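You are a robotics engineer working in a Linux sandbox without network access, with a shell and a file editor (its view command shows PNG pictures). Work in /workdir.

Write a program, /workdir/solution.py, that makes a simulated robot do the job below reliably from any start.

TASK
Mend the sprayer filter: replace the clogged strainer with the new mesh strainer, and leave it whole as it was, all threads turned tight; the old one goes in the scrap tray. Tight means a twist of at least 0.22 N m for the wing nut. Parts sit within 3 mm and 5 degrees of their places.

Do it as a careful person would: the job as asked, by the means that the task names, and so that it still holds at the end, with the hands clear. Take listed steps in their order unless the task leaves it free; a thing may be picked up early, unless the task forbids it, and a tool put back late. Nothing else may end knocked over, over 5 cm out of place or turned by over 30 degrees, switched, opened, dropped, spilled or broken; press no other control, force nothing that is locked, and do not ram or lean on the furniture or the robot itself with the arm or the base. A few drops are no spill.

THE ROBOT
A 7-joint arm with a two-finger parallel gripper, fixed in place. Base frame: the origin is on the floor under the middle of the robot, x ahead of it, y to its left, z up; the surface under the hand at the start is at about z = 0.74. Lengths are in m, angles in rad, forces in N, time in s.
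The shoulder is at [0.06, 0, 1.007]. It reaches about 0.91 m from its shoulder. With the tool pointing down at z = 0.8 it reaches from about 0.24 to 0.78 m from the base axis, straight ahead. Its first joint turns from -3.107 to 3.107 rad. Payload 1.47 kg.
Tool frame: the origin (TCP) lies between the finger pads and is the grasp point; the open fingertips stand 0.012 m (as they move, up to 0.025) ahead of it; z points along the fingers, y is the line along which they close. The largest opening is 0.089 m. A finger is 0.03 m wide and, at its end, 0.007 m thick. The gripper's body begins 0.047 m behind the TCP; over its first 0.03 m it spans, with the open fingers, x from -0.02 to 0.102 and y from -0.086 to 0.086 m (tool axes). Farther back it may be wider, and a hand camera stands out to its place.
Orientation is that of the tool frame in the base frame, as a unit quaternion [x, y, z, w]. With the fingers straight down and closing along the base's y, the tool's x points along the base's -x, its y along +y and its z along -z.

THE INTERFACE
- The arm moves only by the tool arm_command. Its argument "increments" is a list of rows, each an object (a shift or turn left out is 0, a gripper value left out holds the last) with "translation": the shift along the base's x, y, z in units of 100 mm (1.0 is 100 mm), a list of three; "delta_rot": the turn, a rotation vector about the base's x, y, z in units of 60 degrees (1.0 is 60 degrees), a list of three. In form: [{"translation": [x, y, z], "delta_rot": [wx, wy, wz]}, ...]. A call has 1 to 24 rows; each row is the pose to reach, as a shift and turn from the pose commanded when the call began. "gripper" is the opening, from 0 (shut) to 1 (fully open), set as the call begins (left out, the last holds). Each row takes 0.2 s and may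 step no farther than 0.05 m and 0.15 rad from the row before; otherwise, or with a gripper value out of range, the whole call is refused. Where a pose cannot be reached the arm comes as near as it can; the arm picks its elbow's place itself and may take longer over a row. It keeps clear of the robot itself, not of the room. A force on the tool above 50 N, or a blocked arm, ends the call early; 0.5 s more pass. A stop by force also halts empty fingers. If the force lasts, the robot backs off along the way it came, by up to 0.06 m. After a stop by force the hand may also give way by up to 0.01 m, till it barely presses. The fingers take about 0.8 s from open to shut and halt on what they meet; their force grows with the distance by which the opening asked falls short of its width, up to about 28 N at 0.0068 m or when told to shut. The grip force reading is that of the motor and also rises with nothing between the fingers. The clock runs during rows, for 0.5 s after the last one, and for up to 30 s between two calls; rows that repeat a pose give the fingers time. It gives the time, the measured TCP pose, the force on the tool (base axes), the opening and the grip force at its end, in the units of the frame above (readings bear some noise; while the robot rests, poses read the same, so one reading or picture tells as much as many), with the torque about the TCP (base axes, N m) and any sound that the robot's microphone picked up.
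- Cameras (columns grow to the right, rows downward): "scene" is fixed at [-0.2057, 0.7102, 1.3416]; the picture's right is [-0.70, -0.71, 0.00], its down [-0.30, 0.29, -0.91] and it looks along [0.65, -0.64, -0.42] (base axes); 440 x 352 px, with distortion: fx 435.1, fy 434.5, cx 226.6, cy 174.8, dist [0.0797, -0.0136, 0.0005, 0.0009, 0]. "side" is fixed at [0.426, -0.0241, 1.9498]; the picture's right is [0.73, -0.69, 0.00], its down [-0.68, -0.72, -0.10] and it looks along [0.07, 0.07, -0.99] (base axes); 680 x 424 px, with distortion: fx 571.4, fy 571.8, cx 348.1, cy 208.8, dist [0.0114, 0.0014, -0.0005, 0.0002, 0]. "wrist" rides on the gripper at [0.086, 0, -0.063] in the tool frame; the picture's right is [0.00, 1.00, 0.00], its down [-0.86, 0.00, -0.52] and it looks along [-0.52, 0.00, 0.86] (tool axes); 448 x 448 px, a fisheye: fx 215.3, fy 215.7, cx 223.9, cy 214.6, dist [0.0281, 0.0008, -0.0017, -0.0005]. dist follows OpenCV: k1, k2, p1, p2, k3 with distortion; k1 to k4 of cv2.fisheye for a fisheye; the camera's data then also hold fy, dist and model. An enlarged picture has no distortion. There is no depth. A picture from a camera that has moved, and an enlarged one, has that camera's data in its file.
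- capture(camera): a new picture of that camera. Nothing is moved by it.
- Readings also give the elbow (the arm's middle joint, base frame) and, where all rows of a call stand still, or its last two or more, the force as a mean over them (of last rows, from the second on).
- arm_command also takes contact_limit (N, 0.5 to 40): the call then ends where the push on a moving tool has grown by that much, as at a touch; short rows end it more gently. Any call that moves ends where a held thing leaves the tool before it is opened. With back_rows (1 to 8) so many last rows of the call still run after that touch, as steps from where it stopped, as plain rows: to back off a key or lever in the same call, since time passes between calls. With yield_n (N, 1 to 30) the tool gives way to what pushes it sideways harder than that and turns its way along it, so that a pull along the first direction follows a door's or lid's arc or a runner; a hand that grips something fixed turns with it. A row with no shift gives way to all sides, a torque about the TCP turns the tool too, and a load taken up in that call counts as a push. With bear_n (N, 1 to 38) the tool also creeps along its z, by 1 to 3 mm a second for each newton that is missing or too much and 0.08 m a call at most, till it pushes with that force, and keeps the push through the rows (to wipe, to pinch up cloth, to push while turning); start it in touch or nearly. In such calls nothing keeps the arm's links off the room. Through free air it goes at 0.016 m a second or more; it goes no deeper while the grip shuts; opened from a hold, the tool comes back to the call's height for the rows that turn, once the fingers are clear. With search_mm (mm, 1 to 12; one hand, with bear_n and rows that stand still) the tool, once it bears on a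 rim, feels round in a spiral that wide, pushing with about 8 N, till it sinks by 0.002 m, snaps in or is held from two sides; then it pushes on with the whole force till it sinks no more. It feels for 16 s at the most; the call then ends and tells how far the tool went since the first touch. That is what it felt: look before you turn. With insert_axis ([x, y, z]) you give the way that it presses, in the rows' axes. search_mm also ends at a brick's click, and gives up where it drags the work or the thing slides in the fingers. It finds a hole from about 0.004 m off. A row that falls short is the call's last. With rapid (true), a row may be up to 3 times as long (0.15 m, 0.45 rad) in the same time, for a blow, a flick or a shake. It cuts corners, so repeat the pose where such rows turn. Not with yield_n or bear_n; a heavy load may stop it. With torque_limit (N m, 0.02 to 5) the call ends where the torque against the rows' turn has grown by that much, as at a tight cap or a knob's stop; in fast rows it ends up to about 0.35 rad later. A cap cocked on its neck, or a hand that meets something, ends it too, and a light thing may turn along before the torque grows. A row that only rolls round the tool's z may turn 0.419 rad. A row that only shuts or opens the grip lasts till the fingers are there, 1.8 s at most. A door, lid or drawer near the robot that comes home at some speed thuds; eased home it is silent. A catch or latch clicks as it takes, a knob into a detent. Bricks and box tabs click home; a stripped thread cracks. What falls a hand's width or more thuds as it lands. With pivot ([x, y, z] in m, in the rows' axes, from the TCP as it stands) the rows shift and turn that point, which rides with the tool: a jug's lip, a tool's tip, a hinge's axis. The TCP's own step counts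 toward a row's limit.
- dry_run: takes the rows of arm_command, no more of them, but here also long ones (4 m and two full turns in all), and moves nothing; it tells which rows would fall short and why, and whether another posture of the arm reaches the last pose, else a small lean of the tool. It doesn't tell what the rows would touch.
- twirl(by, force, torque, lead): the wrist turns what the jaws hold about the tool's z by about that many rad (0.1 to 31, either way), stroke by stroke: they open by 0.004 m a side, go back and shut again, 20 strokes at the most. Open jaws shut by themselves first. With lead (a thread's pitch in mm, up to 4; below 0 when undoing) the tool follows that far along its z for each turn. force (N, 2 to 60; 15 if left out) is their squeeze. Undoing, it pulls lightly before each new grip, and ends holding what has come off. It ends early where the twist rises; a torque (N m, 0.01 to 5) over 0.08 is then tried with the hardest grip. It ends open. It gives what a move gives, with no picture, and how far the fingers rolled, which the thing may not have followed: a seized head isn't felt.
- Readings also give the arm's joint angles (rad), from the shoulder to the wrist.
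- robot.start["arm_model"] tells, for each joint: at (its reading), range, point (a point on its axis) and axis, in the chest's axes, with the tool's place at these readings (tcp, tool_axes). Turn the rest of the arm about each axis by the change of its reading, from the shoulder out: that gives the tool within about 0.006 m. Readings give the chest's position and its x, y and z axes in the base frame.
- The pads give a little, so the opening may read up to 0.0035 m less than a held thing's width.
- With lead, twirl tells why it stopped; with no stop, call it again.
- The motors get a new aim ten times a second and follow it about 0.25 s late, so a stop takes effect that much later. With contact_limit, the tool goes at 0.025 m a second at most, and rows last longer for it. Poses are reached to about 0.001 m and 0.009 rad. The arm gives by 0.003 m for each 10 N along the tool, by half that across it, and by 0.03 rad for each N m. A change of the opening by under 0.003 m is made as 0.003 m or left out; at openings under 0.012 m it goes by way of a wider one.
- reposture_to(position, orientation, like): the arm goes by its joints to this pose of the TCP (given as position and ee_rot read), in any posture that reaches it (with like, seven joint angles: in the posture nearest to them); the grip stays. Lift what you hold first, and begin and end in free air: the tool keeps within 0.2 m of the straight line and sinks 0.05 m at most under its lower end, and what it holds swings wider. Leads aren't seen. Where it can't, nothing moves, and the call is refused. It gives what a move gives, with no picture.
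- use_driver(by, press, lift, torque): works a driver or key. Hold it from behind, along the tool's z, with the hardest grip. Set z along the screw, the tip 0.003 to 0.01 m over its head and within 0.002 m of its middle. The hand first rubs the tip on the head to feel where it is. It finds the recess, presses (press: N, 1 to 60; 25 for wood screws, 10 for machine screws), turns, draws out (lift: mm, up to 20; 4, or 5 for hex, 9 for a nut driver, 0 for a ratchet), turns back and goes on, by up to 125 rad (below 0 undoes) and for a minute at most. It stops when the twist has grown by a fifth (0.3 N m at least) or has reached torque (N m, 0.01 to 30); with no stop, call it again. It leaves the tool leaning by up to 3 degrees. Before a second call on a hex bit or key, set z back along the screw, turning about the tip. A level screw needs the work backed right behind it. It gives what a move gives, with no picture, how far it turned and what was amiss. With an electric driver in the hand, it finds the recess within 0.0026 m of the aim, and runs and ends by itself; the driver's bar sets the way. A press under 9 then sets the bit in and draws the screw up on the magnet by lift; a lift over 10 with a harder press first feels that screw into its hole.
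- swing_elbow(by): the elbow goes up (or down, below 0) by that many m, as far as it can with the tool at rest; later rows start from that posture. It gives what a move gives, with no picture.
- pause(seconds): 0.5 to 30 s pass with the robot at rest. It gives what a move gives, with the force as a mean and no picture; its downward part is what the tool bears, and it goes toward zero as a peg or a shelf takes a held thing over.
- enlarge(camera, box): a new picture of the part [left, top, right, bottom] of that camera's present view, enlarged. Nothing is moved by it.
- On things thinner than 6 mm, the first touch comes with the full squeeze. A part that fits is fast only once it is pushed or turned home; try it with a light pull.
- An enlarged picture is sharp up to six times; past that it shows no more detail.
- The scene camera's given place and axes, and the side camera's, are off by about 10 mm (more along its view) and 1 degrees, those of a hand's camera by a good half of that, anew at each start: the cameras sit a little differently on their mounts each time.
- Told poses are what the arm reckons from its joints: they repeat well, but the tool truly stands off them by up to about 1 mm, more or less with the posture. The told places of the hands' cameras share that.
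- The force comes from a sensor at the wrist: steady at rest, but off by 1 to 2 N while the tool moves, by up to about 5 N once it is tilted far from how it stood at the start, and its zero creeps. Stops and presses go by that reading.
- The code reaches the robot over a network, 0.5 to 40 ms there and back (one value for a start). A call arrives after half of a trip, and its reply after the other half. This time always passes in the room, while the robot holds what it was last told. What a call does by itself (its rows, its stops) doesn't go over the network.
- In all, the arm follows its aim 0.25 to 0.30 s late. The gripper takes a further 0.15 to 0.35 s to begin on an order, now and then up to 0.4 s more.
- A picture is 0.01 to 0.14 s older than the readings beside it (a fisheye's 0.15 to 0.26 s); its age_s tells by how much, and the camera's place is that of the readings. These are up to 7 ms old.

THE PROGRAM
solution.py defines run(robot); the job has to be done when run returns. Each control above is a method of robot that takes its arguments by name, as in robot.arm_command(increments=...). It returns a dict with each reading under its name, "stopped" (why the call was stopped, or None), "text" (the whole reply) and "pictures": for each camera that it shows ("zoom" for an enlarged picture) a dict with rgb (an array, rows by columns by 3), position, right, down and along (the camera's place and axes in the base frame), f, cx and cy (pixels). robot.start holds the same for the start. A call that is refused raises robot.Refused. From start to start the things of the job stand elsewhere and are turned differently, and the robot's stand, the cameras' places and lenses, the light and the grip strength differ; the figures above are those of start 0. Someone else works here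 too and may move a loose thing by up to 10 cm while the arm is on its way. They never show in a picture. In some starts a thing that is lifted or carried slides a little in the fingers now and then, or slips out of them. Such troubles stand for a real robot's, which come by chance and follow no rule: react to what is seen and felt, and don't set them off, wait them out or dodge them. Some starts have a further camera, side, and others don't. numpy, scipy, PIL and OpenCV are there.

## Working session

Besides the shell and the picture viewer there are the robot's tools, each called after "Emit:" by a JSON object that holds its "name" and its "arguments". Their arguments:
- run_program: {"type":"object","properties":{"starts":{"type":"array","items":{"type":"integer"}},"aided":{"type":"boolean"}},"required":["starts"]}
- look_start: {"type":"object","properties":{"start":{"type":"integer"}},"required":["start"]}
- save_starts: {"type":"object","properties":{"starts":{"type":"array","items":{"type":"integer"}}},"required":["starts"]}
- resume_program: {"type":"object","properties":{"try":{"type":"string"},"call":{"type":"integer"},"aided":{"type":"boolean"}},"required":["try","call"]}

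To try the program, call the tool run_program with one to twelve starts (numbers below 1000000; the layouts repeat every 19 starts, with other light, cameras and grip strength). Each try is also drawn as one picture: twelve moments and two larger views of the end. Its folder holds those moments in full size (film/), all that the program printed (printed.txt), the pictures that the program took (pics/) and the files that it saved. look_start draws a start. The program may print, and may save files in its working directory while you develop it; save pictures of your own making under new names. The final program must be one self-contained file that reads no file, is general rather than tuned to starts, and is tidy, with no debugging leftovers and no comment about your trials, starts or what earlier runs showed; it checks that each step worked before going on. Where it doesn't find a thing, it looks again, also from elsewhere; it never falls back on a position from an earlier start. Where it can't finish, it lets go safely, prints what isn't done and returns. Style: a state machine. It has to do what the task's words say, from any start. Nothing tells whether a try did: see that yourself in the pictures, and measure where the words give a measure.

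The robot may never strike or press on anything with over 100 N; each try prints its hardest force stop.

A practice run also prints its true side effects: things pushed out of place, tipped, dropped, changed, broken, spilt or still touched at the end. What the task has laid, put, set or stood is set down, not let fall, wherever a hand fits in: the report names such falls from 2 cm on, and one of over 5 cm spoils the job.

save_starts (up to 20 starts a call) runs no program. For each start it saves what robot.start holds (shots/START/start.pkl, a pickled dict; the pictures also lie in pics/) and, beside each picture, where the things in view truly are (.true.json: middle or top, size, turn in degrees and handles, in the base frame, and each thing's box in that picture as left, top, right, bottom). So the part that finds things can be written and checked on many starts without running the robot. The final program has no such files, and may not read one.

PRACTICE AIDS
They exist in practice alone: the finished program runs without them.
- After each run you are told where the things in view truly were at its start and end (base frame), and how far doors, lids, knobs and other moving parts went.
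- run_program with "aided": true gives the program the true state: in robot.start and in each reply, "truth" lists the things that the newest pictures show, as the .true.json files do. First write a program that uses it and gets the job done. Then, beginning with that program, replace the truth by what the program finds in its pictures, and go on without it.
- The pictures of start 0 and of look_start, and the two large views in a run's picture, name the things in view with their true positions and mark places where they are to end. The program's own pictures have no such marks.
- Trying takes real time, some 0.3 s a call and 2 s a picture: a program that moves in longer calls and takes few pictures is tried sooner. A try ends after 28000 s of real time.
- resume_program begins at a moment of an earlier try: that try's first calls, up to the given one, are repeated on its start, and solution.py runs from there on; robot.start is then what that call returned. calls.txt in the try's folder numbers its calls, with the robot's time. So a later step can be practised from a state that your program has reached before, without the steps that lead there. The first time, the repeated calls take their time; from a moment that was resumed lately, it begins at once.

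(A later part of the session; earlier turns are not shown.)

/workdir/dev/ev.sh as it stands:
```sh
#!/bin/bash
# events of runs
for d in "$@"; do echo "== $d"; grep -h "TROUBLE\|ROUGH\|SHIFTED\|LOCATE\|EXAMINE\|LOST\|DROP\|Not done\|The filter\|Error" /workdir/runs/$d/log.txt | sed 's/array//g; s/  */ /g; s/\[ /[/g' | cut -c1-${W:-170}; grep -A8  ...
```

```bash
cd /workdir; W=190 dev/ev.sh 043_start2 043_start6 043_start15 043_start3 043_start7 043_start9; ls runs/043_start0 runs/043_start0/pics | head -80
```

```text
== 043_start2
 DROP taper
 DROP foot housing [772.6 -94.6 799.3] #229
 LOCATE housing lost (806.6 5.4 765.9 y33.0 t90.0) mid [836. -39.9 765.9] q 0.43 sup 0.60 TRUE [(([834., -39., 766.]), 33.0, 90)] 4s
 EXAMINE housing (806.5 4.3 765.3 y32.1 t87.7) mid [835.5 -41.2 767.5] q 0.55 sup 0.55 TRUE [(([834., -39., 766.]), 33.0, 90)] 2s
 GRASP housing ROUGH (819.4 -15.9 779.4 y122.5 t25.8) span 50 off 22 room 6
 GRASP housing ROUGH (818.9 -15.8 779.4 y123.3 t25.8) span 50 off 22 room 6
 SIGHT housing loose (633.9 277.2 740.4 y122.3 t0.0) d(tool) [0.2 -0.3 0.4] q 0.16 0.22 LOST
 TROUBLE PICK Surprise housing #392
 LOCATE housing lost (415.6 81.3 807.6 y74.9 t90.0) mid [467.8 67.2 807.6] q 0.50 sup 0.50 TRUE [(([634., 278., 794.]), 95.0, 180)] 7s
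 EXAMINE housing (458.8 122.2 814.1 y22.5 t89.4) mid [479.4 72.4 814.6] q 0.26 sup 0.26 TRUE [(([634., 278., 794.]), 95.0, 180)] 1s
 LOCATE housing lost (258.9 -70.4 765.5 y178.2 t90.0) mid [260.6 -16.4 765.5] q 0.49 sup 0.49 TRUE [(([634., 278., 794.]), 95.0, 180)] 6s
 EXAMINE housing (247.3 -60.8 751.3 y179.8 t90.4) mid [247.5 -6.8 751. ] q 0.28 sup 0.28 TRUE [(([634., 278., 794.]), 95.0, 180)] 1s
 LOCATE housing lost (541.6 93.5 782.6 y0.0 t0.0) mid [541.6 93.5 836.6] q 0.49 sup 0.51 TRUE [(([634., 278., 794.]), 95.0, 180)] 6s
 EXAMINE housing (535.5 130.6 813.4 y0.2 t88.6) mid [535.7 76.6 814.8] q 0.38 sup 0.38 TRUE [(([634., 278., 794.]), 95.0, 180)] 1s
 LOCATE housing lost (635.4 278.5 739.6 y0.0 t0.0) mid [635.4 278.5 793.6] q 0.60 sup 0.78 TRUE [(([634., 278., 794.]), 95.0, 180)] 1s
 EXAMINE housing (634.3 276.9 745.4 y0.0 t0.4) mid [634.1 277.2 799.4] q 0.57 sup 0.70 TRUE [(([634., 278., 794.]), 95.0, 180)] 1s
 LOCATE clogged strainer None TRUE [(([465., 253., 782.]), -150.0, 0)] 3s
 SIGHT housing loose (634.1 277.8 740.4 y179.7 t0.0) d(tool) [-0.3 -0.7 0.3] q 0.17 0.23 LOST
 TROUBLE PICK Surprise housing #477
 LOCATE housing lost (415.7 82.3 807.6 y74.3 t90.0) mid [467.7 67.7 807.6] q 0.51 sup 0.51 TRUE [(([634., 278., 794.]), 152.0, 180)] 5s
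 EXAMINE housing (454.4 118.5 820.3 y27.0 t95.6) mid [478.7 70.6 815. ] q 0.26 sup 0.26 TRUE [(([634., 278., 794.]), 152.0, 180)] 1s
 LOCATE housing lost (541.1 91.8 782.6 y0.0 t0.0) mid [541.1 91.8 836.6] q 0.47 sup 0.50 TRUE [(([634., 278., 794.]), 152.0, 180)] 6s
 EXAMINE housing (535.7 129.2 811.1 y-6.0 t87.6) mid [529.7 75.5 813.3] q 0.37 sup 0.37 TRUE [(([634., 278., 794.]), 152.0, 180)] 1s
 LOCATE housing lost (632.0 279.5 740.6 y0.0 t0.0) mid [632. 279.5 794.6] q 0.41 sup 0.70 TRUE [(([634., 278., 794.]), 152.0, 180)] 6s
 EXAMINE housing (633.5 278.1 743.8 y0.0 t0.3) mid [633.7 277.9 797.8] q 0.57 sup 0.69 TRUE [(([634., 278., 794.]), 152.0, 180)] 1s
 LOCATE clogged strainer (267.4 205.8 754.4 y-178.2 t90.0) mid [266.2 243.8 754.4] q 0.36 sup 0.37 TRUE [(([465., 253., 782.]), -150.0, 0)] 3s
 EXAMINE clogged strainer (257.1 214.2 739.0 y179.3 t91.2) mid [257.5 252.2 738.2] q 0.15 sup 0.24 TRUE [(([465., 253., 782.]), -150.0, 0)] 1s
 SIGHT housing loose (634.3 277.6 740.4 y-179.9 t0.0) d(tool) [1.1 0.3 0.2] q 0.16 0.22 LOST
 TROUBLE PICK Surprise housing #541
 LOCATE housing lost (633.1 278.6 740.6 y0.0 t0.0) mid [633.1 278.6 794.6] q 0.51 sup 0.71 TRUE [(([635., 278., 794.]), 152.0, 180)] 1s
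 EXAMINE housing (635.6 276.9 745.3 y0.0 t0.4) mid [635.3 277.1 799.3] q 0.61 sup 0.70 TRUE [(([635., 278., 794.]), 152.0, 180)] 1s
 LOCATE clogged strainer (265.1 284.5 754.3 y1.2 t90.0) mid [265.9 246.5 754.3] q 0.36 sup 0.36 TRUE [(([465., 253., 782.]), -150.0, 0)] 4s
 EXAMINE clogged strainer (256.1 217.2 736.2 y179.7 t90.8) mid [256.4 255.2 735.7] q 0.16 sup 0.26 TRUE [(([465., 253., 782.]), -150.0, 0)] 1s
 TROUBLE PICK Surprise housing #571
 LOCATE clogged strainer (266.7 169.1 754.2 y-178.8 t90.0) mid [265.9 207. 754.2] q 0.36 sup 0.37 TRUE [(([465., 253., 782.]), -150.0, 0)] 5s
 EXAMINE clogged strainer (256.2 243.5 737.4 y-0.2 t89.9) mid [256.1 205.5 737.5] q 0.16 sup 0.25 TRUE [(([465., 253., 782.]), -150.0, 0)] 1s
 SIGHT housing loose (598.5 331.5 740.4 y60.1 t0.0) d(tool) [0.3 0.2 0.1] q 0.13 0.15 LOST
 TROUBLE PICK Surprise housing #609
 LOCATE housing lost (598.3 329.2 740.4 y0.0 t0.0) mid [598.3 329.2 794.4] q 0.53 sup 0.69 TRUE [(([599., 332., 794.]), 32.0, 180)] 1s
 EXAMINE housing (599.4 331.7 745.6 y-0.0 t0.2) mid [599.3 331.6 799.6] q 0.60 sup 0.69 TRUE [(([599., 332., 794.]), 32.0, 180)] 1s
 LOCATE clogged strainer None TRUE [(([465., 253., 782.]), -150.0, 0)] 4s
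 SIGHT housing loose (597.6 332.0 740.4 y60.1 t0.0) d(tool) [-0.5 0.1 0.1] q 0.14 0.15 LOST
 TROUBLE PICK Surprise housing #645
 LOCATE housing lost (597.1 329.2 740.4 y0.0 t0.0) mid [597.1 329.2 794.4] q 0.49 sup 0.70 TRUE [(([597., 332., 794.]), 32.0, 180)] 6s
 EXAMINE housing (598.2 332.2 745.2 y-0.0 t0.3) mid [598. 332. 799.2] q 0.59 sup 0.69 TRUE [(([597., 332., 794.]), 32.0, 180)] 1s
 LOCATE clogged strainer (265.4 279.0 754.5 y-1.0 t90.0) mid [264.7 241. 754.5] q 0.37 sup 0.42 TRUE [(([465., 253., 782.]), -150.0, 0)] 4s
 EXAMINE clogged strainer (256.8 203.0 737.7 y179.3 t90.7) mid [257.3 241. 737.3] q 0.15 sup 0.24 TRUE [(([465., 253., 782.]), -150.0, 0)] 1s
 SIGHT housing loose (598.0 331.8 740.4 y59.7 t0.0) d(tool) [-0.5 -0. 0.2] q 0.14 0.16 LOST
 TROUBLE PICK Surprise housing #691
 LOCATE housing lost (595.9 330.7 740.6 y0.0 t0.0) mid [595.9 330.7 794.6] q 0.45 sup 0.68 TRUE [(([598., 331., 794.]), 32.0, 180)] 7s
 EXAMINE housing (598.2 331.4 745.7 y-0.0 t0.2) mid [598. 331.3 799.7] q 0.62 sup 0.69 TRUE [(([598., 331., 794.]), 32.0, 180)] 1s
 LOCATE clogged strainer (265.5 278.8 754.3 y-1.0 t90.0) mid [264.8 240.8 754.3] q 0.35 sup 0.41 TRUE [(([465., 253., 782.]), -150.0, 0)] 4s
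 EXAMINE clogged strainer (256.4 212.1 736.5 y179.9 t90.2) mid [256.5 250.1 736.4] q 0.15 sup 0.24 TRUE [(([465., 253., 782.]), -150.0, 0)] 1s
 TROUBLE PICK Stuck could not pick up the housing housing #735
Not done, because could not pick up the housing: the housing is not in its place; the clamp bar is not in its place; the wing nut is not in its place; the wing nut is not in its place; the w
== 043_start6
 DROP taper
 DROP foot housing [569.2 548.6 797.6] #230
 LOCATE housing lost (735.7 180.1 925.2 y176.8 t90.0) mid [738.8 234. 925.2] q 0.60 sup 0.60 TRUE [(([590., 551., 766.]), -162.0, 90)] 25s
 EXAMINE housing (774.5 199.0 931.1 y-145.2 t86.7) mid [743.6 243.2 934.2] q 0.29 sup 0.30 TRUE [(([590., 551., 766.]), -162.0, 90)] 1s
 LOCATE housing lost (829.0 54.9 807.0 y168.3 t90.0) mid [839.9 107.8 807. ] q 0.50 sup 0.50 TRUE [(([590., 551., 766.]), -162.0, 90)] 18s
 EXAMINE housing (857.0 169.8 809.2 y-8.6 t89.6) mid [848.9 116.4 809.6] q 0.08 sup 0.08 TRUE [(([590., 551., 766.]), -162.0, 90)] 1s
 LOCATE housing lost (687.6 186.1 925.1 y151.0 t90.0) mid [713.7 233.3 925.1] q 0.40 sup 0.57 TRUE [(([590., 551., 766.]), -162.0, 90)] 14s
 EXAMINE housing (684.0 196.6 929.1 y137.7 t87.5) mid [720.4 236.4 931.5] q 0.29 sup 0.29 TRUE [(([590., 551., 766.]), -162.0, 90)] 1s
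 LOCATE housing lost (532.4 542.3 740.1 y0.0 t0.0) mid [532.4 542.3 794.1] q 0.37 sup 0.37 TRUE [(([590., 551., 766.]), -162.0, 90)] 27s
 EXAMINE housing (480.4 523.3 740.8 y114.6 t82.3) mid [529. 545.5 748.1] q 0.17 sup 0.17 TRUE [(([590., 551., 766.]), -162.0, 90)] 1s
 LOCATE housing lost (543.5 524.2 924.9 y-59.4 t90.0) mid [497. 496.7 924.9] q 0.35 sup 0.37 TRUE [(([590., 551., 766.]), -162.0, 90)] 25s
 EXAMINE housing (457.6 474.0 934.5 y122.5 t91.4) mid [503.1 503. 933.2] q 0.18 sup 0.18 TRUE [(([590., 551., 766.]), -162.0, 90)] 1s
 LOCATE housing lost None TRUE [(([590., 551., 766.]), -162.0, 90)] 24s
 LOCATE housing lost (359.0 367.3 925.6 y147.5 t90.0) mid [388.1 412.8 925.6] q 0.44 sup 0.44 TRUE [(([590., 551., 766.]), -162.0, 90)] 23s
 EXAMINE housing (369.2 375.0 926.7 y153.8 t88.1) mid [392.9 423.4 928.5] q 0.23 sup 0.24 TRUE [(([590., 551., 766.]), -162.0, 90)] 1s
 LOCATE housing lost (564.1 500.7 739.5 y0.0 t0.0) mid [564.1 500.7 793.5] q 0.39 sup 0.39 TRUE [(([590., 551., 766.]), -162.0, 90)] 22s
 EXAMINE housing (504.7 495.0 755.8 y107.2 t90.4) mid [556.3 511. 755.4] q 0.17 sup 0.17 TRUE [(([590., 551., 766.]), -162.0, 90)] 1s
 LOCATE housing lost (330.2 390.5 925.7 y125.2 t90.0) mid [374.4 421.6 925.7] q 0.39 sup 0.43 TRUE [(([590., 551., 766.]), -162.0, 90)] 22s
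 EXAMINE housing (331.4 454.3 916.7 y64.1 t81.9) mid [379.4 430.8 924.3] q 0.24 sup 0.28 TRUE [(([590., 551., 766.]), -162.0, 90)] 1s
 TROUBLE SEEK Stuck the housing is nowhere to be seen housing #361
Not done, because the housing is nowhere to be seen: the clogged strainer is not in the tray; the mesh strainer is not in its place; the housing is not in its place; the clamp bar is not in 
== 043_start15
 DROP taper
 DROP foot housing [681.9 -144.2 799.8] #232
 LOCATE housing lost (548.1 40.0 782.0 y0.0 t0.0) mid [548.1 40. 836. ] q 0.49 sup 0.49 TRUE [(([693., -155., 766.]), 165.0, 90)] 11s
 EXAMINE housing (578.4 19.4 796.9 y-133.9 t93.1) mid [539.6 56.8 794. ] q 0.25 sup 0.25 TRUE [(([693., -155., 766.]), 165.0, 90)] 1s
 LOCATE housing lost None TRUE [(([693., -155., 766.]), 165.0, 90)] 25s
 LOCATE housing lost (499.1 82.8 781.9 y0.0 t0.0) mid [499.1 82.8 835.9] q 0.40 sup 0.46 TRUE [(([693., -155., 766.]), 165.0, 90)] 25s
 EXAMINE housing (508.7 30.2 803.0 y178.7 t85.0) mid [508.8 84. 807.7] q 0.40 sup 0.40 TRUE [(([693., -155., 766.]), 165.0, 90)] 1s
 LOCATE housing lost None TRUE [(([693., -155., 766.]), 165.0, 90)] 26s
 LOCATE housing lost None TRUE [(([693., -155., 766.]), 165.0, 90)] 25s
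 TROUBLE SEEK Stuck the housing is nowhere to be seen housing #305
Not done, because the housing is nowhere to be seen: the clogged strainer is not in the tray; the mesh strainer is not in its place; the housing is not in its place; the clamp bar is not in 
== 043_start3
 SHIFTED housing #221
 DROP taper
 DROP far mesh strainer [699.1 371.7 779.5] #279
 LOCATE mesh strainer lost (749.6 331.0 754.0 y-164.7 t90.0) mid [739.6 367.6 754. ] q 0.85 sup 0.85 TRUE [(([739., 367., 754.]), 16.0, 90)] 2s
 EXAMINE mesh strainer (729.2 404.0 754.1 y15.4 t89.5) mid [739.3 367.4 754.5] q 0.71 sup 0.71 TRUE [(([739., 367., 754.]), 16.0, 90)] 1s
 LOCATE clogged strainer (555.6 404.3 741.0 y0.0 t0.0) mid [555.6 404.3 779. ] q 0.33 sup 0.81 TRUE [(([556., 404., 782.]), -141.0, 0)] 5s
 EXAMINE clogged strainer (556.0 403.5 742.8 y0.0 t0.1) mid [556. 403.6 780.8] q 0.87 sup 0.87 TRUE [(([556., 404., 782.]), -141.0, 0)] 1s
 GRASP mesh strainer ROUGH (734.6 366.1 773.6 y105.4 t17.8) span 31 off 1 room 11
 GRASP mesh strainer ROUGH (734.3 366.0 773.6 y-74.3 t17.8) span 31 off 1 room 12
 TROUBLE FIT Slipped stopper #389
 LOCATE stopper lost (694.0 189.4 746.9 y90.6 t51.0) mid [703.7 189.5 754.8] q 0.79 sup 0.79 TRUE [(([704., 189., 755.]), -104.0, 51)] 2s
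 EXAMINE stopper (693.9 189.1 747.0 y95.5 t51.5) mid [703.7 189.2 754.8] q 0.72 sup 0.72 TRUE [(([704., 189., 755.]), -104.0, 51)] 1s
 LOCATE clogged strainer None TRUE [(([556., 404., 782.]), -141.0, 0)] 4s
The filter is mended.
== 043_start7
 DROP taper
 DROP far housing [772.1 231.4 798.2] #230
 LOCATE housing lost (549.3 108.1 782.0 y0.0 t0.0) mid [549.3 108.1 836. ] q 0.52 sup 0.52 TRUE [(([861., 240., 766.]), -176.0, 90)] 4s
 EXAMINE housing (548.4 157.6 791.2 y-10.4 t88.9) mid [538.7 104.5 792.2] q 0.36 sup 0.36 TRUE [(([861., 240., 766.]), -176.0, 90)] 1s
 LOCATE housing lost (535.2 150.8 781.8 y0.0 t0.0) mid [535.2 150.8 835.8] q 0.34 sup 0.42 TRUE [(([861., 240., 766.]), -176.0, 90)] 9s
 EXAMINE housing (550.1 191.6 820.3 y-24.9 t102.5) mid [528.2 143.7 808.6] q 0.19 sup 0.19 TRUE [(([861., 240., 766.]), -176.0, 90)] 1s
 LOCATE housing lost None TRUE [(([861., 240., 766.]), -176.0, 90)] 5s
 LOCATE housing lost None TRUE [(([861., 240., 766.]), -176.0, 90)] 9s
 LOCATE housing lost None TRUE [(([861., 240., 766.]), -176.0, 90)] 15s
 TROUBLE SEEK Stuck the housing is nowhere to be seen housing #303
Not done, because the housing is nowhere to be seen: the clogged strainer is not in the tray; the mesh strainer is not in its place; the housing is not in its place; the clamp bar is not in 
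== 043_start9
 SHIFTED housing #235
 DROP taper
 DROP far mesh strainer [707.6 357.3 780. ] #291
 LOCATE mesh strainer lost None TRUE [(([755., 420., 754.]), 46.0, 90)] 4s
 LOCATE mesh strainer lost None TRUE [(([755., 420., 754.]), 46.0, 90)] 9s
 LOCATE mesh strainer lost None TRUE [(([755., 420., 754.]), 46.0, 90)] 6s
 TROUBLE SEEK Stuck the mesh strainer is nowhere to be seen mesh strainer #345
Not done, because the mesh strainer is nowhere to be seen: the mesh strainer is not in its place; the stopper is not in its place; the housing is not in its place; the clamp bar is not in it
runs/043_start0:
calls.txt
film
film.png
log.txt
map.pkl
map.png
nograsp.pkl
pics
printed.txt
solution.py

runs/043_start0/pics:
000_scene.json
000_scene.png
000_side.json
000_side.png
000_wrist.json
000_wrist.png
005_wrist.json
005_wrist.png
008_wrist.json
008_wrist.png
012_wrist.json
012_wrist.png
015_wrist.json
015_wrist.png
019_wrist.json
019_wrist.png
022_wrist.json
022_wrist.png
029_zoom.json
029_zoom.png
034_zoom.json
034_zoom.png
037_zoom.json
037_zoom.png
042_zoom.json
042_zoom.png
053_zoom.json
053_zoom.png
064_zoom.json
064_zoom.png
143_zoom.json
143_zoom.png
148_zoom.json
148_zoom.png
157_zoom.json
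157_zoom.png
167_zoom.json
167_zoom.png
233_zoom.json
233_zoom.png
238_zoom.json
238_zoom.png
246_zoom.json
246_zoom.png
251_zoom.json
251_zoom.png
256_zoom.json
256_zoom.png
263_zoom.json
263_zoom.png
269_zoom.json
269_zoom.png
283_wrist.json
283_wrist.png
286_wrist.json
286_wrist.png
289_wrist.json
289_wrist.png
295_wrist.json
295_wrist.png
298_wrist.json
298_wrist.png
301_wrist.json
301_wrist.png
304_wrist.json
304_wrist.png
308_wrist.json
```

```bash
cd /workdir; cat src/50_bench.py src/55_scene.py
```

```text
# ---------------------------------------------------------------- room on the bench

HEADROOM, CARRYING_HEIGHT = 0.125, 0.04


def hand_points(opening, leaning=False):
    """Points on the edges and the front of the hand in the tool frame; a leaning hand brings the wrist low too."""
    hand = [finger_shape(round(opening, 3)), HAND_BODY]
    edges = [points for shape in hand + [WRIST_JOINTS] * leaning for points in (shape.corners, shape.points[::2])]
    return np.vstack([*edges, *(shape.front for shape in hand)])


def lifted(tool, height):
    """The tool pose at another height, or as high toward it as the arm reaches."""
    pose = Pose([*tool.p[:2], height], tool.R)
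    while pose.p[2] > tool.p[2] and not in_reach(pose, spare=0.004):
        pose = pose.shifted(-0.004 * UP)
    return pose


def disc(radius):
    return cv2.getStructuringElement(cv2.MORPH_ELLIPSE, (2 * radius + 1, 2 * radius + 1))


class Bench:
    """A map of the table: where it is bare, and how high whatever else stands on it may reach."""

    CELL, COUNT = 6 * MM, 220
    MARGINS = (0, 1, 2, 3, 4, 6, 8)
    OVERHANG = 0.07

    def __init__(self, centre):
        self.level = centre[2]
        self.origin = centre[:2] - self.CELL * self.COUNT / 2
        steps = np.arange(self.COUNT) * self.CELL
        self.spots = self.origin + np.stack(np.meshgrid(steps, steps, indexing="ij"), axis=-1)
        self.heights = self.level + np.arange(0, 0.29, 0.012)
        self.filled = np.ones((len(self.heights), self.COUNT, self.COUNT), bool)
        self.sightings = np.zeros((self.COUNT, self.COUNT), int)
        self.ceiling = np.full(self.sightings.shape, np.inf, np.float32)
        self.bare = self.top = self.inland = self.fixed = None

    def carve(self, views, known=()):
        """Carves away the space through which the table shows; the known (shape, pose) are left out."""
        table = np.dstack([self.spots, np.full(self.sightings.shape, self.level)])
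        for view in views:
            free = self.free_depth(view, known)
            self.sightings += self.seen_through(view, free, table)
            layers, rows, columns = np.nonzero(self.filled)
            points = np.column_stack([self.spots[rows, columns], self.heights[layers]])
            self.filled[layers, rows, columns] = ~self.seen_through(view, free, points)
        labels, _ = ndimage.label(ndimage.binary_opening(self.sightings >= 2, iterations=2))
        self.bare = labels == np.bincount(labels[labels > 0]).argmax()
        self.top = cv2.fillConvexPoly(np.zeros(self.bare.shape, np.uint8),
                                      cv2.convexHull(cv2.findNonZero(self.bare.astype(np.uint8))), 1) > 0
        self.inland = ndimage.distance_transform_edt(self.top) * self.CELL
        feet = np.zeros_like(self.filled)
        feet[0] = ndimage.binary_opening(self.filled[0] & (self.inland > 0.03))
        beside = ndimage.distance_transform_edt(~feet[0]) * self.CELL < self.OVERHANG
        standing = ndimage.binary_propagation(feet, np.ones((3, 3, 3)), self.filled & beside)
        tops = (standing * self.heights[:, None, None]).max(axis=0) + 0.012
        flat = np.where(self.bare, 0, self.level + 0.01)
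        self.fixed = np.where(ndimage.binary_opening(standing.any(axis=0)), tops, flat).astype(np.float32)

    @staticmethod
    def free_depth(view, known):
        depth = np.where(ndimage.binary_opening(view.colours["wood"], np.ones((3, 3))), np.inf, 0)
        for shape, pose in known:
            far = np.linalg.norm(pose(shape.corners) - view.camera.p, axis=1).max() + 0.015
            patch = view.silhouette(shape, pose, 4) & view.unobstructed
            depth[patch] = np.maximum(depth[patch], far)
        return depth

    @staticmethod
    def seen_through(view, free, points):
        pixels = view.project(points)
        return view.inside(pixels) & (np.linalg.norm(points - view.camera.p, axis=-1) < free[view.cells(pixels)])

    def cells(self, points):
        whole = np.clip(np.rint((np.asarray(points)[..., :2] - self.origin) / self.CELL), 0, self.COUNT - 1).astype(int)
        return whole[..., 0], whole[..., 1]

    def taper(self, point):
        """Supposes that what stands round a point leans back from its foot, which pictures from above cannot tell."""
        near = np.linalg.norm(self.spots - point[:2], axis=2) < 0.2
        self.ceiling[near] = self.level + 2.2 * self.CELL * ndimage.distance_transform_edt(~self.bare)[near]

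    def in_open_air(self, points):
        """Whether points are high over the table, and over all that may stand on it."""
        return (points[:, 2] > np.maximum(self.fixed[self.cells(points)], self.level + HEADROOM - 0.01)).all()

    def relief(self, things):
        """The heights of everything with the given (shape, pose) added, spread by each of the margins."""
        heights = np.minimum(self.fixed, self.ceiling)
        for shape, pose in things:
            for solid in shape.solids:
                corners = pose(solid.corners)
                outline = cv2.convexHull(np.column_stack(self.cells(corners)[::-1]).astype(np.int32))
                heights = np.maximum(heights, cv2.fillConvexPoly(np.zeros_like(heights), outline, corners[:, 2].max()))
        return np.array([cv2.dilate(heights, disc(margin)) for margin in self.MARGINS])

    def clearance(self, relief, points):
        """How far the nearest of each set of points keeps from the relief; below zero if it dips in."""
        rows, columns = self.cells(points)
        gaps = points[..., 2] - relief[:, rows, columns]
        margins = np.reshape(self.MARGINS, (-1, *[1] * rows.ndim)) * self.CELL
        return np.minimum(gaps, margins).max(axis=0).min(axis=-1)

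    def route(self, relief, start, goal, points, low):
        """Tool poses from start to goal that lift the given points (tool frame) over everything between.

        A low route climbs as late and comes down as early as it can; any other keeps to one height.
        """
        way = [start, *arc(start, goal)]
        floor = np.maximum(relief[4], self.level) + 0.018
        needs = np.array([tool.p[2] + (floor[self.cells(tool(points))] - tool(points)[:, 2]).max() for tool in way])
        needs[[0, -1]] = np.maximum(needs[[0, -1]], [start.p[2], goal.p[2]])
        if np.linalg.norm((goal.p - start.p)[:2]) > 0.03:
            headroom = CARRYING_HEIGHT if low else HEADROOM
            needs = np.maximum(needs, self.level + headroom - (points @ goal.R[2]).min())
        poses = [start]
        for number, leg in enumerate(zip(way, way[1:])):
            height = min(needs[:number + 2].max(), needs[number:].max()) if low else needs.max()
            first, last = (lifted(tool, height) for tool in leg)
            if abs(first.p[2] - poses[-1].p[2]) > 0.012:
                poses += [poses[-1], *line(poses[-1], first), first]
            poses += line(poses[-1], last, 0.045)
        return poses[1:] + [poses[-1], *line(poses[-1], goal)]
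# ---------------------------------------------------------------- what is where

TABLE = 0.74
CLEAR_OF_STUDS = STUD_TOP + 0.02
SLANT = 0.87
HEADINGS = np.arange(12) * math.pi / 6

Hand = collections.namedtuple("Hand", "pose hold width")


class Surprise(Exception):
    """Something is not where it was thought to be."""


class Stuck(Exception):
    """A step cannot be done."""


class Thing:
    """Something loose. pose is its last known place, None while it is carried; home is its middle at the start."""

    def __init__(self, kind):
        self.kind, self.pose, self.home = kind, None, None
        self.seated = self.lost = self.examined = False

    @property
    def middle(self):
        return self.pose(self.kind.middle)

    @property
    def corners(self):
        return self.pose(self.kind.shape.corners)

    @property
    def top(self):
        return self.corners[:, 2].max()


class Part(Thing):
    """A part of the filter. seat is its place in the filter's frame, and mouth the height where it begins to go on.

    Within slack of its seat it has surely gone on, and only needs pressing or turning home.
    """

    def __init__(self, kind, seat, mouth, slack=5.8, x=0, seated=True):
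        super().__init__(kind)
        self.seat, self.seated = Pose([x * MM, 0, seat * MM]), seated
        self.mouth, self.slack = mouth * MM, slack * MM
        self.storey = self.seat.p[2] + kind.height

    @property
    def upright(self):
        return self.pose.tilt < 0.6

    def hover(self, tool):
        """The pose behind a tool pose at which the fingertips just clear the part."""
        return tool @ Pose(UP * (tool.inverse()(self.corners)[:, 2].min() - 0.045))

    def astride(self, point, depth, heading, pitch, roll=0.0):
        """The tool pose with the pads on both sides of a point, reaching so deep under it if they can."""
        tip, heights = fingertip(self.kind.side.width), self.corners[:, 2]
        tool = tool_pose(point, heading, pitch, roll) @ Pose([0.007 * pitch, 0, 0.009 - tip])
        droop = abs(tool.R[2, 1]) * (self.kind.side.width / 2 + 0.012)
        lowest = max(point[2] - depth, heights.max() - 0.043, heights.min() + 2 * MM + droop)
        return tool.shifted(UP * (lowest - tool([[-0.015, 0, tip], [0.015, 0, tip]])[:, 2].min()))

    def top_grasps(self):
        period = math.pi if self.seated else self.kind.period or math.pi / 8
        return [Grasp(self, self.pose @ Pose(UP * self.kind.top.along, about_z(angle) @ FINGERS_DOWN), self.kind.top)
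                for angle in np.arange(0, 2 * math.pi - 1e-6, period)]

    def side_grasps(self, pitch):
        """Grasps across a part that lies or is on its head. A pitched tool points toward its foot."""
        kind, grip = self.kind, self.kind.side
        stations = np.linspace(0.2, 0.8, 5) * kind.height if kind.height > 0.05 and not pitch else [grip.along]
        grasps = []
        for pose in [self.pose, *[self.pose @ kind.reversal] * kind.reversible]:
            heading = pose.yaw if kind is CLAMP_BAR else math.atan2(-pose.R[1, 2], -pose.R[0, 2])
            headings = HEADINGS if pose.tilt > 2.8 else [heading] if pitch else [heading, heading + math.pi]
            grasps += [Grasp(self, self.astride(point, grip.depth, heading, pitch), grip)
                       for point in pose(np.outer(stations, UP)) for heading in headings]
        return grasps

    def slanted_grasps(self):
        """The grasps from which a lying part can be turned toward upright."""
        return [] if self.kind is CLAMP_BAR else self.side_grasps(SLANT)

    def rough_grasps(self):
        """Grasps from all sides, also leaning and off the part's middle; on a tube the hand may lean sideways too."""
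        leans = [(0, 0), (-0.45, 0), (0.45, 0), (SLANT, 0)]
        if self.kind.height > 0.05 and abs(self.pose.R[2, 2]) < 0.5:
            leans += [(0, -0.31), (0, 0.31)]
        grasps = []
        for heading in self.side_grasps(0)[0].tool.yaw + np.arange(24) * math.pi / 12:
            ahead = about_z(heading)[:, 0]
            points = self.middle + np.outer([0, -0.25, 0.25], ahead * np.ptp(self.corners @ ahead))
            grasps += [Grasp(self, self.astride(point, 0.013, heading, *lean)) for point in points for lean in leans]
        return [grasp for grasp in grasps if grasp.span < FULL_OPENING - 8 * MM]


class Grasp:
    """A way to take a part. One without a grip is rough: it only serves to get it out of a tight or far place."""

    def __init__(self, part, tool, grip=None):
        self.part, self.tool, self.grip = part, tool, grip
        self.hover = part.hover(tool)
        self.span = 2 * np.abs(tool.inverse()(part.corners)[:, 1]).max()
        self.opening = min(self.span + 0.014, FULL_OPENING)
        self.off_middle = np.linalg.norm((tool(PADS) - part.middle)[:2])
        self.square = grip is part.kind.top and part.pose.tilt < 0.001

    @property
    def in_reach(self):
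        return in_reach(self.tool) and in_reach(self.hover.shifted(0.06 * UP * (lean_of(self.tool) > 0.3)), 0)

    def took(self, width):
        """Whether fingers that shut to this width have the part between them."""
        if self.grip is None:
            return 0.3 * self.span < width < self.span + 4 * MM
        return abs(width - self.grip.width) < (2.5 if self.square else 4) * MM

    def hold(self):
        """The part's pose in the tool frame once the fingers have shut on it."""
        kind, hold = self.part.kind, self.tool.inverse() @ self.part.pose
        if kind.reversible and hold.R[2, 2] > 0:
            hold = hold @ kind.reversal
        return hold.shifted(hold(kind.middle) * [0, -1, 0])


def stance_for(kind, hold, width):
    """The tool's rotation that brings a held part as near to upright as the table lets the hand."""
    hand = np.vstack([hand_points(width, True), hand_points(width + 0.014)])
    corners = hold(kind.shape.corners)
    tilts = [*np.linspace(0, kind.steady, 4), *np.add.outer(kind.tilts[1:], [0, 0.15, 0.3]).flat]
    stances = [righting(FINGERS_DOWN @ hold.R[:, 2], tilt) @ FINGERS_DOWN for tilt in tilts]
    stances = [stance for stance in stances if lean_of(Pose(R=stance)) < 1.06]
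    return max(stances, key=lambda stance: min((hand @ stance[2]).min() - (corners @ stance[2]).min(), 1.2 * MM))


class Scene:
    """The places of the filter, the tray and the parts, and the choice of grips and spots among them.

    survey holds pictures of the table as it was at the start, and balked the tool poses at or from which
    the hand met something unforeseen.
    """

    def __init__(self):
        self.base = self.bench = None
        self.tray = Thing(SCRAP_TRAY)
        self.nuts = [Part(WING_NUT, 166, 182.5, slack=2, x=x) for x in (-STUD, STUD)]
        self.stack = [*self.nuts, Part(CLAMP_BAR, 154, 182.5), Part(FILTER_HOUSING, 46, 54),
                      Part(STRAINER_STOPPER, 122, 130, slack=6.7)]
        self.old, self.new = Part(CLOGGED_STRAINER, 54, 101), Part(MESH_STRAINER, 54, 101, seated=False)
        self.assembly = [self.new, *self.stack[::-1]]
        self.loose = [*self.stack, self.old, self.new, self.tray]
        self.survey, self.balked = [], []

    @property
    def level(self):
        return self.base.p[2]

    def place_filter(self, base):
        """Takes the filter's pose with its x axis to the right of the way from the shoulder."""
        across = azimuth(base.p) - math.pi / 2
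        self.base = Pose(base.p, about_z(across + wrap(base.yaw - across, math.pi)))
        for part in self.loose:
            if part.seated:
                part.pose = self.base @ part.seat

    def shapes(self, without=None, tray=TRAY_WALLS):
        """The (shape, pose) of all that has a known place."""
        known = [thing for thing in self.loose if thing.pose and not thing.lost and thing is not without]
        return [(BARE_FILTER, self.base), *((tray if thing is self.tray else thing.kind.shape, thing.pose)
                                            for thing in known)]

    def on_filter(self, part):
        return bool((np.abs(self.base.inverse()(part.middle)[:2]) < [0.07, 0.04]).all())

    def cramped(self, part):
        """Whether a part that is off its seat has come to rest on the filter or close by it."""
        return not part.seated and bool((np.abs(self.base.inverse()(part.middle)[:2]) < [0.1, 0.075]).all())

    def stud_near(self, point):
        return self.base([math.copysign(STUD * MM, self.base.inverse()(point)[0]), 0, 0])

    def on_stud(self, part):
        offset = part.pose.p - self.stud_near(part.pose.p)
        return part in self.nuts and np.linalg.norm(offset[:2]) < 5 * MM and 0.1 < offset[2] < STUD_TOP - 2 * MM

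    @property
    def scrapped(self):
        if self.old.lost or not (self.old.pose and self.tray.pose):
            return False
        inside = self.tray.pose.inverse()(self.old.middle)
        return bool((np.abs(inside) < [0.075, 0.055, 0.05]).all())

    # ---- finding things again

    def shows(self, thing, views):
        """Whether the pictures bear out a thing's place, or at least cannot tell against it."""
        covers = self.shapes(without=thing)
        hidden = share_in_sight(thing.kind.shape, thing.pose, views, covers) < 0.5
        return hidden or refine(thing.kind, thing.pose, views, covers=covers).quality > FAINT

    def free_seats(self, thing):
        """The seats for a thing's kind on which no other is known to be."""
        parts = [part for part in (*self.stack, self.old, self.new) if part.kind is thing.kind]
        twins = [part.pose.p for part in parts if part is not thing and part.pose and not part.lost]
        return [seat for seat in (self.base @ part.seat for part in parts) if far_from(seat.p, twins, 0.02)]

    def vacant(self, thing, point):
        """Whether a point is over the part of the table that the hand gets to, and neither in nor at anything else."""
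        others = [] if thing is self.tray else self.shapes(without=thing)
        twins = [pose(thing.kind.middle) for shape, pose in others if shape is thing.kind.shape]
        outside = all(shape.distance(pose.inverse()([point]))[0] > 0 for shape, pose in others)
        return outside and far_from(point, twins) and self.bench.top[self.bench.cells(point)] and radius_of(point) < 0.8

    def possible(self, thing, pose):
        """Whether a thing can be at a pose: on its way onto a seat, or else clear of all the others."""
        offsets = [pose.p - seat.p for seat in self.free_seats(thing) if pose.tilt < 0.3]
        if thing is self.tray or any(np.linalg.norm(off[:2]) < 8 * MM and off[2] > -5 * MM for off in offsets):
            return True
        own = thing.kind.shape, pose
        depths = [max(Shape.sinks_into(*own, *other), Shape.sinks_into(*other, *own)) for other in self.shapes(thing)]
        return self.vacant(thing, pose(thing.kind.middle)) and max(depths) < 7 * MM

    def mirage(self, thing, fit):
        """Whether a fit shows nearly as well in the survey's pictures, though the thing was elsewhere then."""
        homes = [other.home for other in self.loose if other.kind is thing.kind]
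        strayed = far_from(fit.pose(thing.kind.middle), homes, 0.03)
        return strayed and refine(thing.kind, fit.pose, self.survey).quality > 0.7 * fit.quality

    def locate(self, thing, views, within, refuted=()):
        """The best fit of a thing near its last place: on the table, on something, or on its way onto its seat."""
        kind, covers = thing.kind, self.shapes(without=thing)
        tops = self.bench.relief(covers)[3]

        def credible(fit):
            return (fit.quality > FAINT and far_from(fit.pose(kind.middle), refuted)
                    and self.possible(thing, fit.pose) and not self.mirage(thing, fit))

        def remoteness(level, point):
            cell, share = self.bench.cells(point), around(thing.middle, within)(point)
            borne = max(tops[cell], self.level) > level - 0.025
            usable = borne and far_from(point, refuted) and self.vacant(thing, point)
            return share - self.bench.bare[cell] * (share < 1) if usable else 1

        fits = []
        for seat in self.free_seats(thing):
            steps = np.array([-3, 0, 3]) * MM
            shifts = grid(steps, steps, np.arange(0, thing.mouth - thing.seat.p[2] + 0.012, 3 * MM))
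            poses = likeliest(kind.shape, spins(kind, seat, 1.6), views, shifts, 2)
            fits += filter(credible, (refine(kind, pose, views, loose=True, covers=covers) for pose in poses))
        for level in self.level + np.array([0, 0.042, 0.16]):
            fits.append(search(kind, views, level, functools.partial(remoteness, level), credible, covers))
            if any(fit and fit.quality > SURE for fit in fits):
                break
        return best_of(fits)

    def place(self, thing, pose):
        """Takes a fitted pose, the same way round as before, made exact if the thing is seated or on the table."""
        spin = (thing.pose.inverse() @ pose).yaw
        pose = pose @ Pose(R=about_z((wrap(spin, thing.kind.period) if thing.kind.period else 0) - spin))
        tilt = thing.kind.nearest_tilt(pose)
        resting = thing.kind.settled(pose, tilt, self.level)
        if thing.seated:
            shift = (self.base @ thing.seat).p - pose.p
            slack = 0.012 if thing in self.nuts else 3 * MM
            thing.seated = np.linalg.norm(shift[:2]) < 4 * MM and abs(shift[2]) < slack
        if thing.seated and thing not in self.nuts:
            thing.pose = self.base @ thing.seat
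        else:
            thing.pose = resting if thing is self.tray or not apart(pose, resting, 3 * MM, 0.07) else pose
        thing.lost = False

    # ---- choosing grips and spots

    def route(self, start, goal, points, low):
        return self.bench.route(self.bench.relief(self.shapes()), start, goal, points, low)

    def room(self, relief, grasp):
        """How much room the open hand has at a grasp and behind it; less where it has met something before."""
        points = hand_points(grasp.opening, lean_of(grasp.tool) > 0.3)
        room = self.bench.clearance(relief, np.vstack([grasp.tool(points), grasp.hover(points)]))
        return min(room, 0.024) - 0.02 * sum(not apart(grasp.hover, other, 5 * MM, 0.2) for other in self.balked)

    def roomy(self, relief, grasps, room):
        """The grasps that are in reach and have at least so much room."""
        return [grasp for grasp in grasps if grasp.in_reach and self.room(relief, grasp) >= room]

    def grasp(self, part, to_stand, least_room=-0.03):
        """The best grasp of a part, if there is one; a lying part is taken aslant if it is to stand and can be."""
        relief = self.bench.relief([] if part.seated else self.shapes(without=part))

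        def merit(grasp):
            askew = part.upright and abs(wrap(grasp.tool.yaw - part.pose.yaw, math.pi)) > 0.1
            room = self.room(relief, grasp)
            if grasp.grip is None:
                return min(room, 0.008) - 0.3 * grasp.off_middle - 0.004 * lean_of(grasp.tool) - 0.1 * grasp.span
            return room - 0.002 * abs(swing_of(grasp.tool)) - 0.008 * askew - 0.15 * grasp.off_middle

        if part.upright:
            grasps = self.roomy(relief, part.top_grasps(), -1 if part.seated else 0)
        else:
            grasps = self.roomy(relief, part.slanted_grasps() if to_stand else [], 0.005)
            grasps = grasps or self.roomy(relief, part.side_grasps(0), 0)
        return max(grasps or self.roomy(relief, part.rough_grasps(), least_room), key=merit, default=None)

    def in_the_way(self, wanted):
        """The topmost part that has to come off the filter before the wanted one can be taken or put on."""
        parts = [part for part in (*self.stack, self.new) if part is not wanted and self.on_filter(part)]
        if not self.cramped(wanted) or self.on_stud(wanted) or self.grasp(wanted, True, least_room=-3 * MM):
            buried = wanted is not self.old or self.on_filter(wanted)
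            parts = [part for part in parts if buried and min(part.storey, part.top - self.level) > wanted.storey]
        return max(parts, key=lambda part: part.top, default=None)

    def landings(self, relief, kind, hand, stances, spots, costs):
        """Tool poses in reach that put a held part on one of the spots, the best first."""
        start, hold, width = hand
        for other in self.balked:
            costs = costs + 0.5 * np.maximum(0.06 - np.linalg.norm((spots - other.p)[:, :2], axis=1), 0)
        options = []
        for stance in stances:
            lean = lean_of(Pose(R=stance))
            points = np.vstack([hand_points(width + 0.022, lean > 0.3), hold(kind.shape.points[::6])])
            for heading in HEADINGS:
                tool = kind.resting(about_z(heading) @ stance @ hold.R, 0) @ hold.inverse()
                room = self.bench.clearance(relief, spots[:, None] + tool(points))
                swings = wrap(tool.yaw - np.arctan2(*(spots - SHOULDER).T[1::-1]))
                turning = np.abs(swings) + np.abs(swings - swing_of(start))
                merits = np.minimum(room, 0.036) - costs - 0.002 * turning - 0.2 * lean
                options += [(merit, tool, spot) for merit, spot in zip(merits, spots)]
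        options.sort(key=lambda option: -option[0])
        tools = (tool.shifted(spot) for _, tool, spot in options)
        return (tool for tool in tools if in_reach(tool) and in_reach(tool.shifted(0.06 * UP), 0))

    def parking(self, part, hand):
        """Where to put a part on the bare table: near the hand, off the edges and away from the other parts.

        One that cannot be stood up from this hold is laid where the hand can come at it aslant.
        """
        bench, kind = self.bench, part.kind
        spots = np.dstack([bench.spots, np.full(bench.bare.shape, self.level)])[::3, ::3]
        inland, near = bench.inland[::3, ::3], np.linalg.norm(spots - self.base.p, axis=2) < 0.42
        chosen = (bench.fixed[::3, ::3] == 0) & (inland > 0.05) & (np.abs(radius_of(spots) - 0.47) < 0.17) & near
        spots, inland = spots[chosen], inland[chosen]
        costs = 0.08 * np.linalg.norm((spots - hand.pose.p)[:, :2], axis=1) + 0.1 * np.maximum(0.15 - inland, 0)
        for other in [*self.stack, self.new]:
            if other.pose and not other.seated:
                gaps = np.linalg.norm((spots - other.middle)[:, :2], axis=1) - kind.size / 2
                costs += 0.4 * np.maximum((0.075 if other is self.new else 0.05) - gaps, 0)
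        relief = bench.relief(self.shapes(tray=TRAY))
        laid = copy.copy(part)
        for tool in self.landings(relief, kind, hand, [stance_for(kind, hand.hold, hand.width)], spots, costs):
            laid.pose = tool @ hand.hold
            stands = laid.pose.tilt < kind.steady + 0.1 or kind is CLAMP_BAR
            handy = stands or self.roomy(relief, laid.slanted_grasps(), 0.016)
            if handy and not self.cramped(laid) and in_reach(tool.shifted(HEADROOM * UP), 0):
                return tool
        return None

    def scrapping(self, hand):
        """Where to put the old strainer in the tray: in its middle, or as near to that as the arm reaches."""
        inner = grid(range(-54, 55, 9), range(-32, 33, 8), [4]) * MM
        costs = 0.2 * np.linalg.norm(inner[:, :2], axis=1)
        kind = self.old.kind
        held = Pose(R=FINGERS_DOWN @ hand.hold.R)
        level = righting(held.R[:, 2], kind.nearest_tilt(held)) @ FINGERS_DOWN
        stances = [about_y(-lean) @ level for lean in (0, 0.06, 0.12, 0.18)]
        relief = self.bench.relief(self.shapes())
        return next(self.landings(relief, kind, hand, stances, self.tray.pose(inner), costs), None)
```

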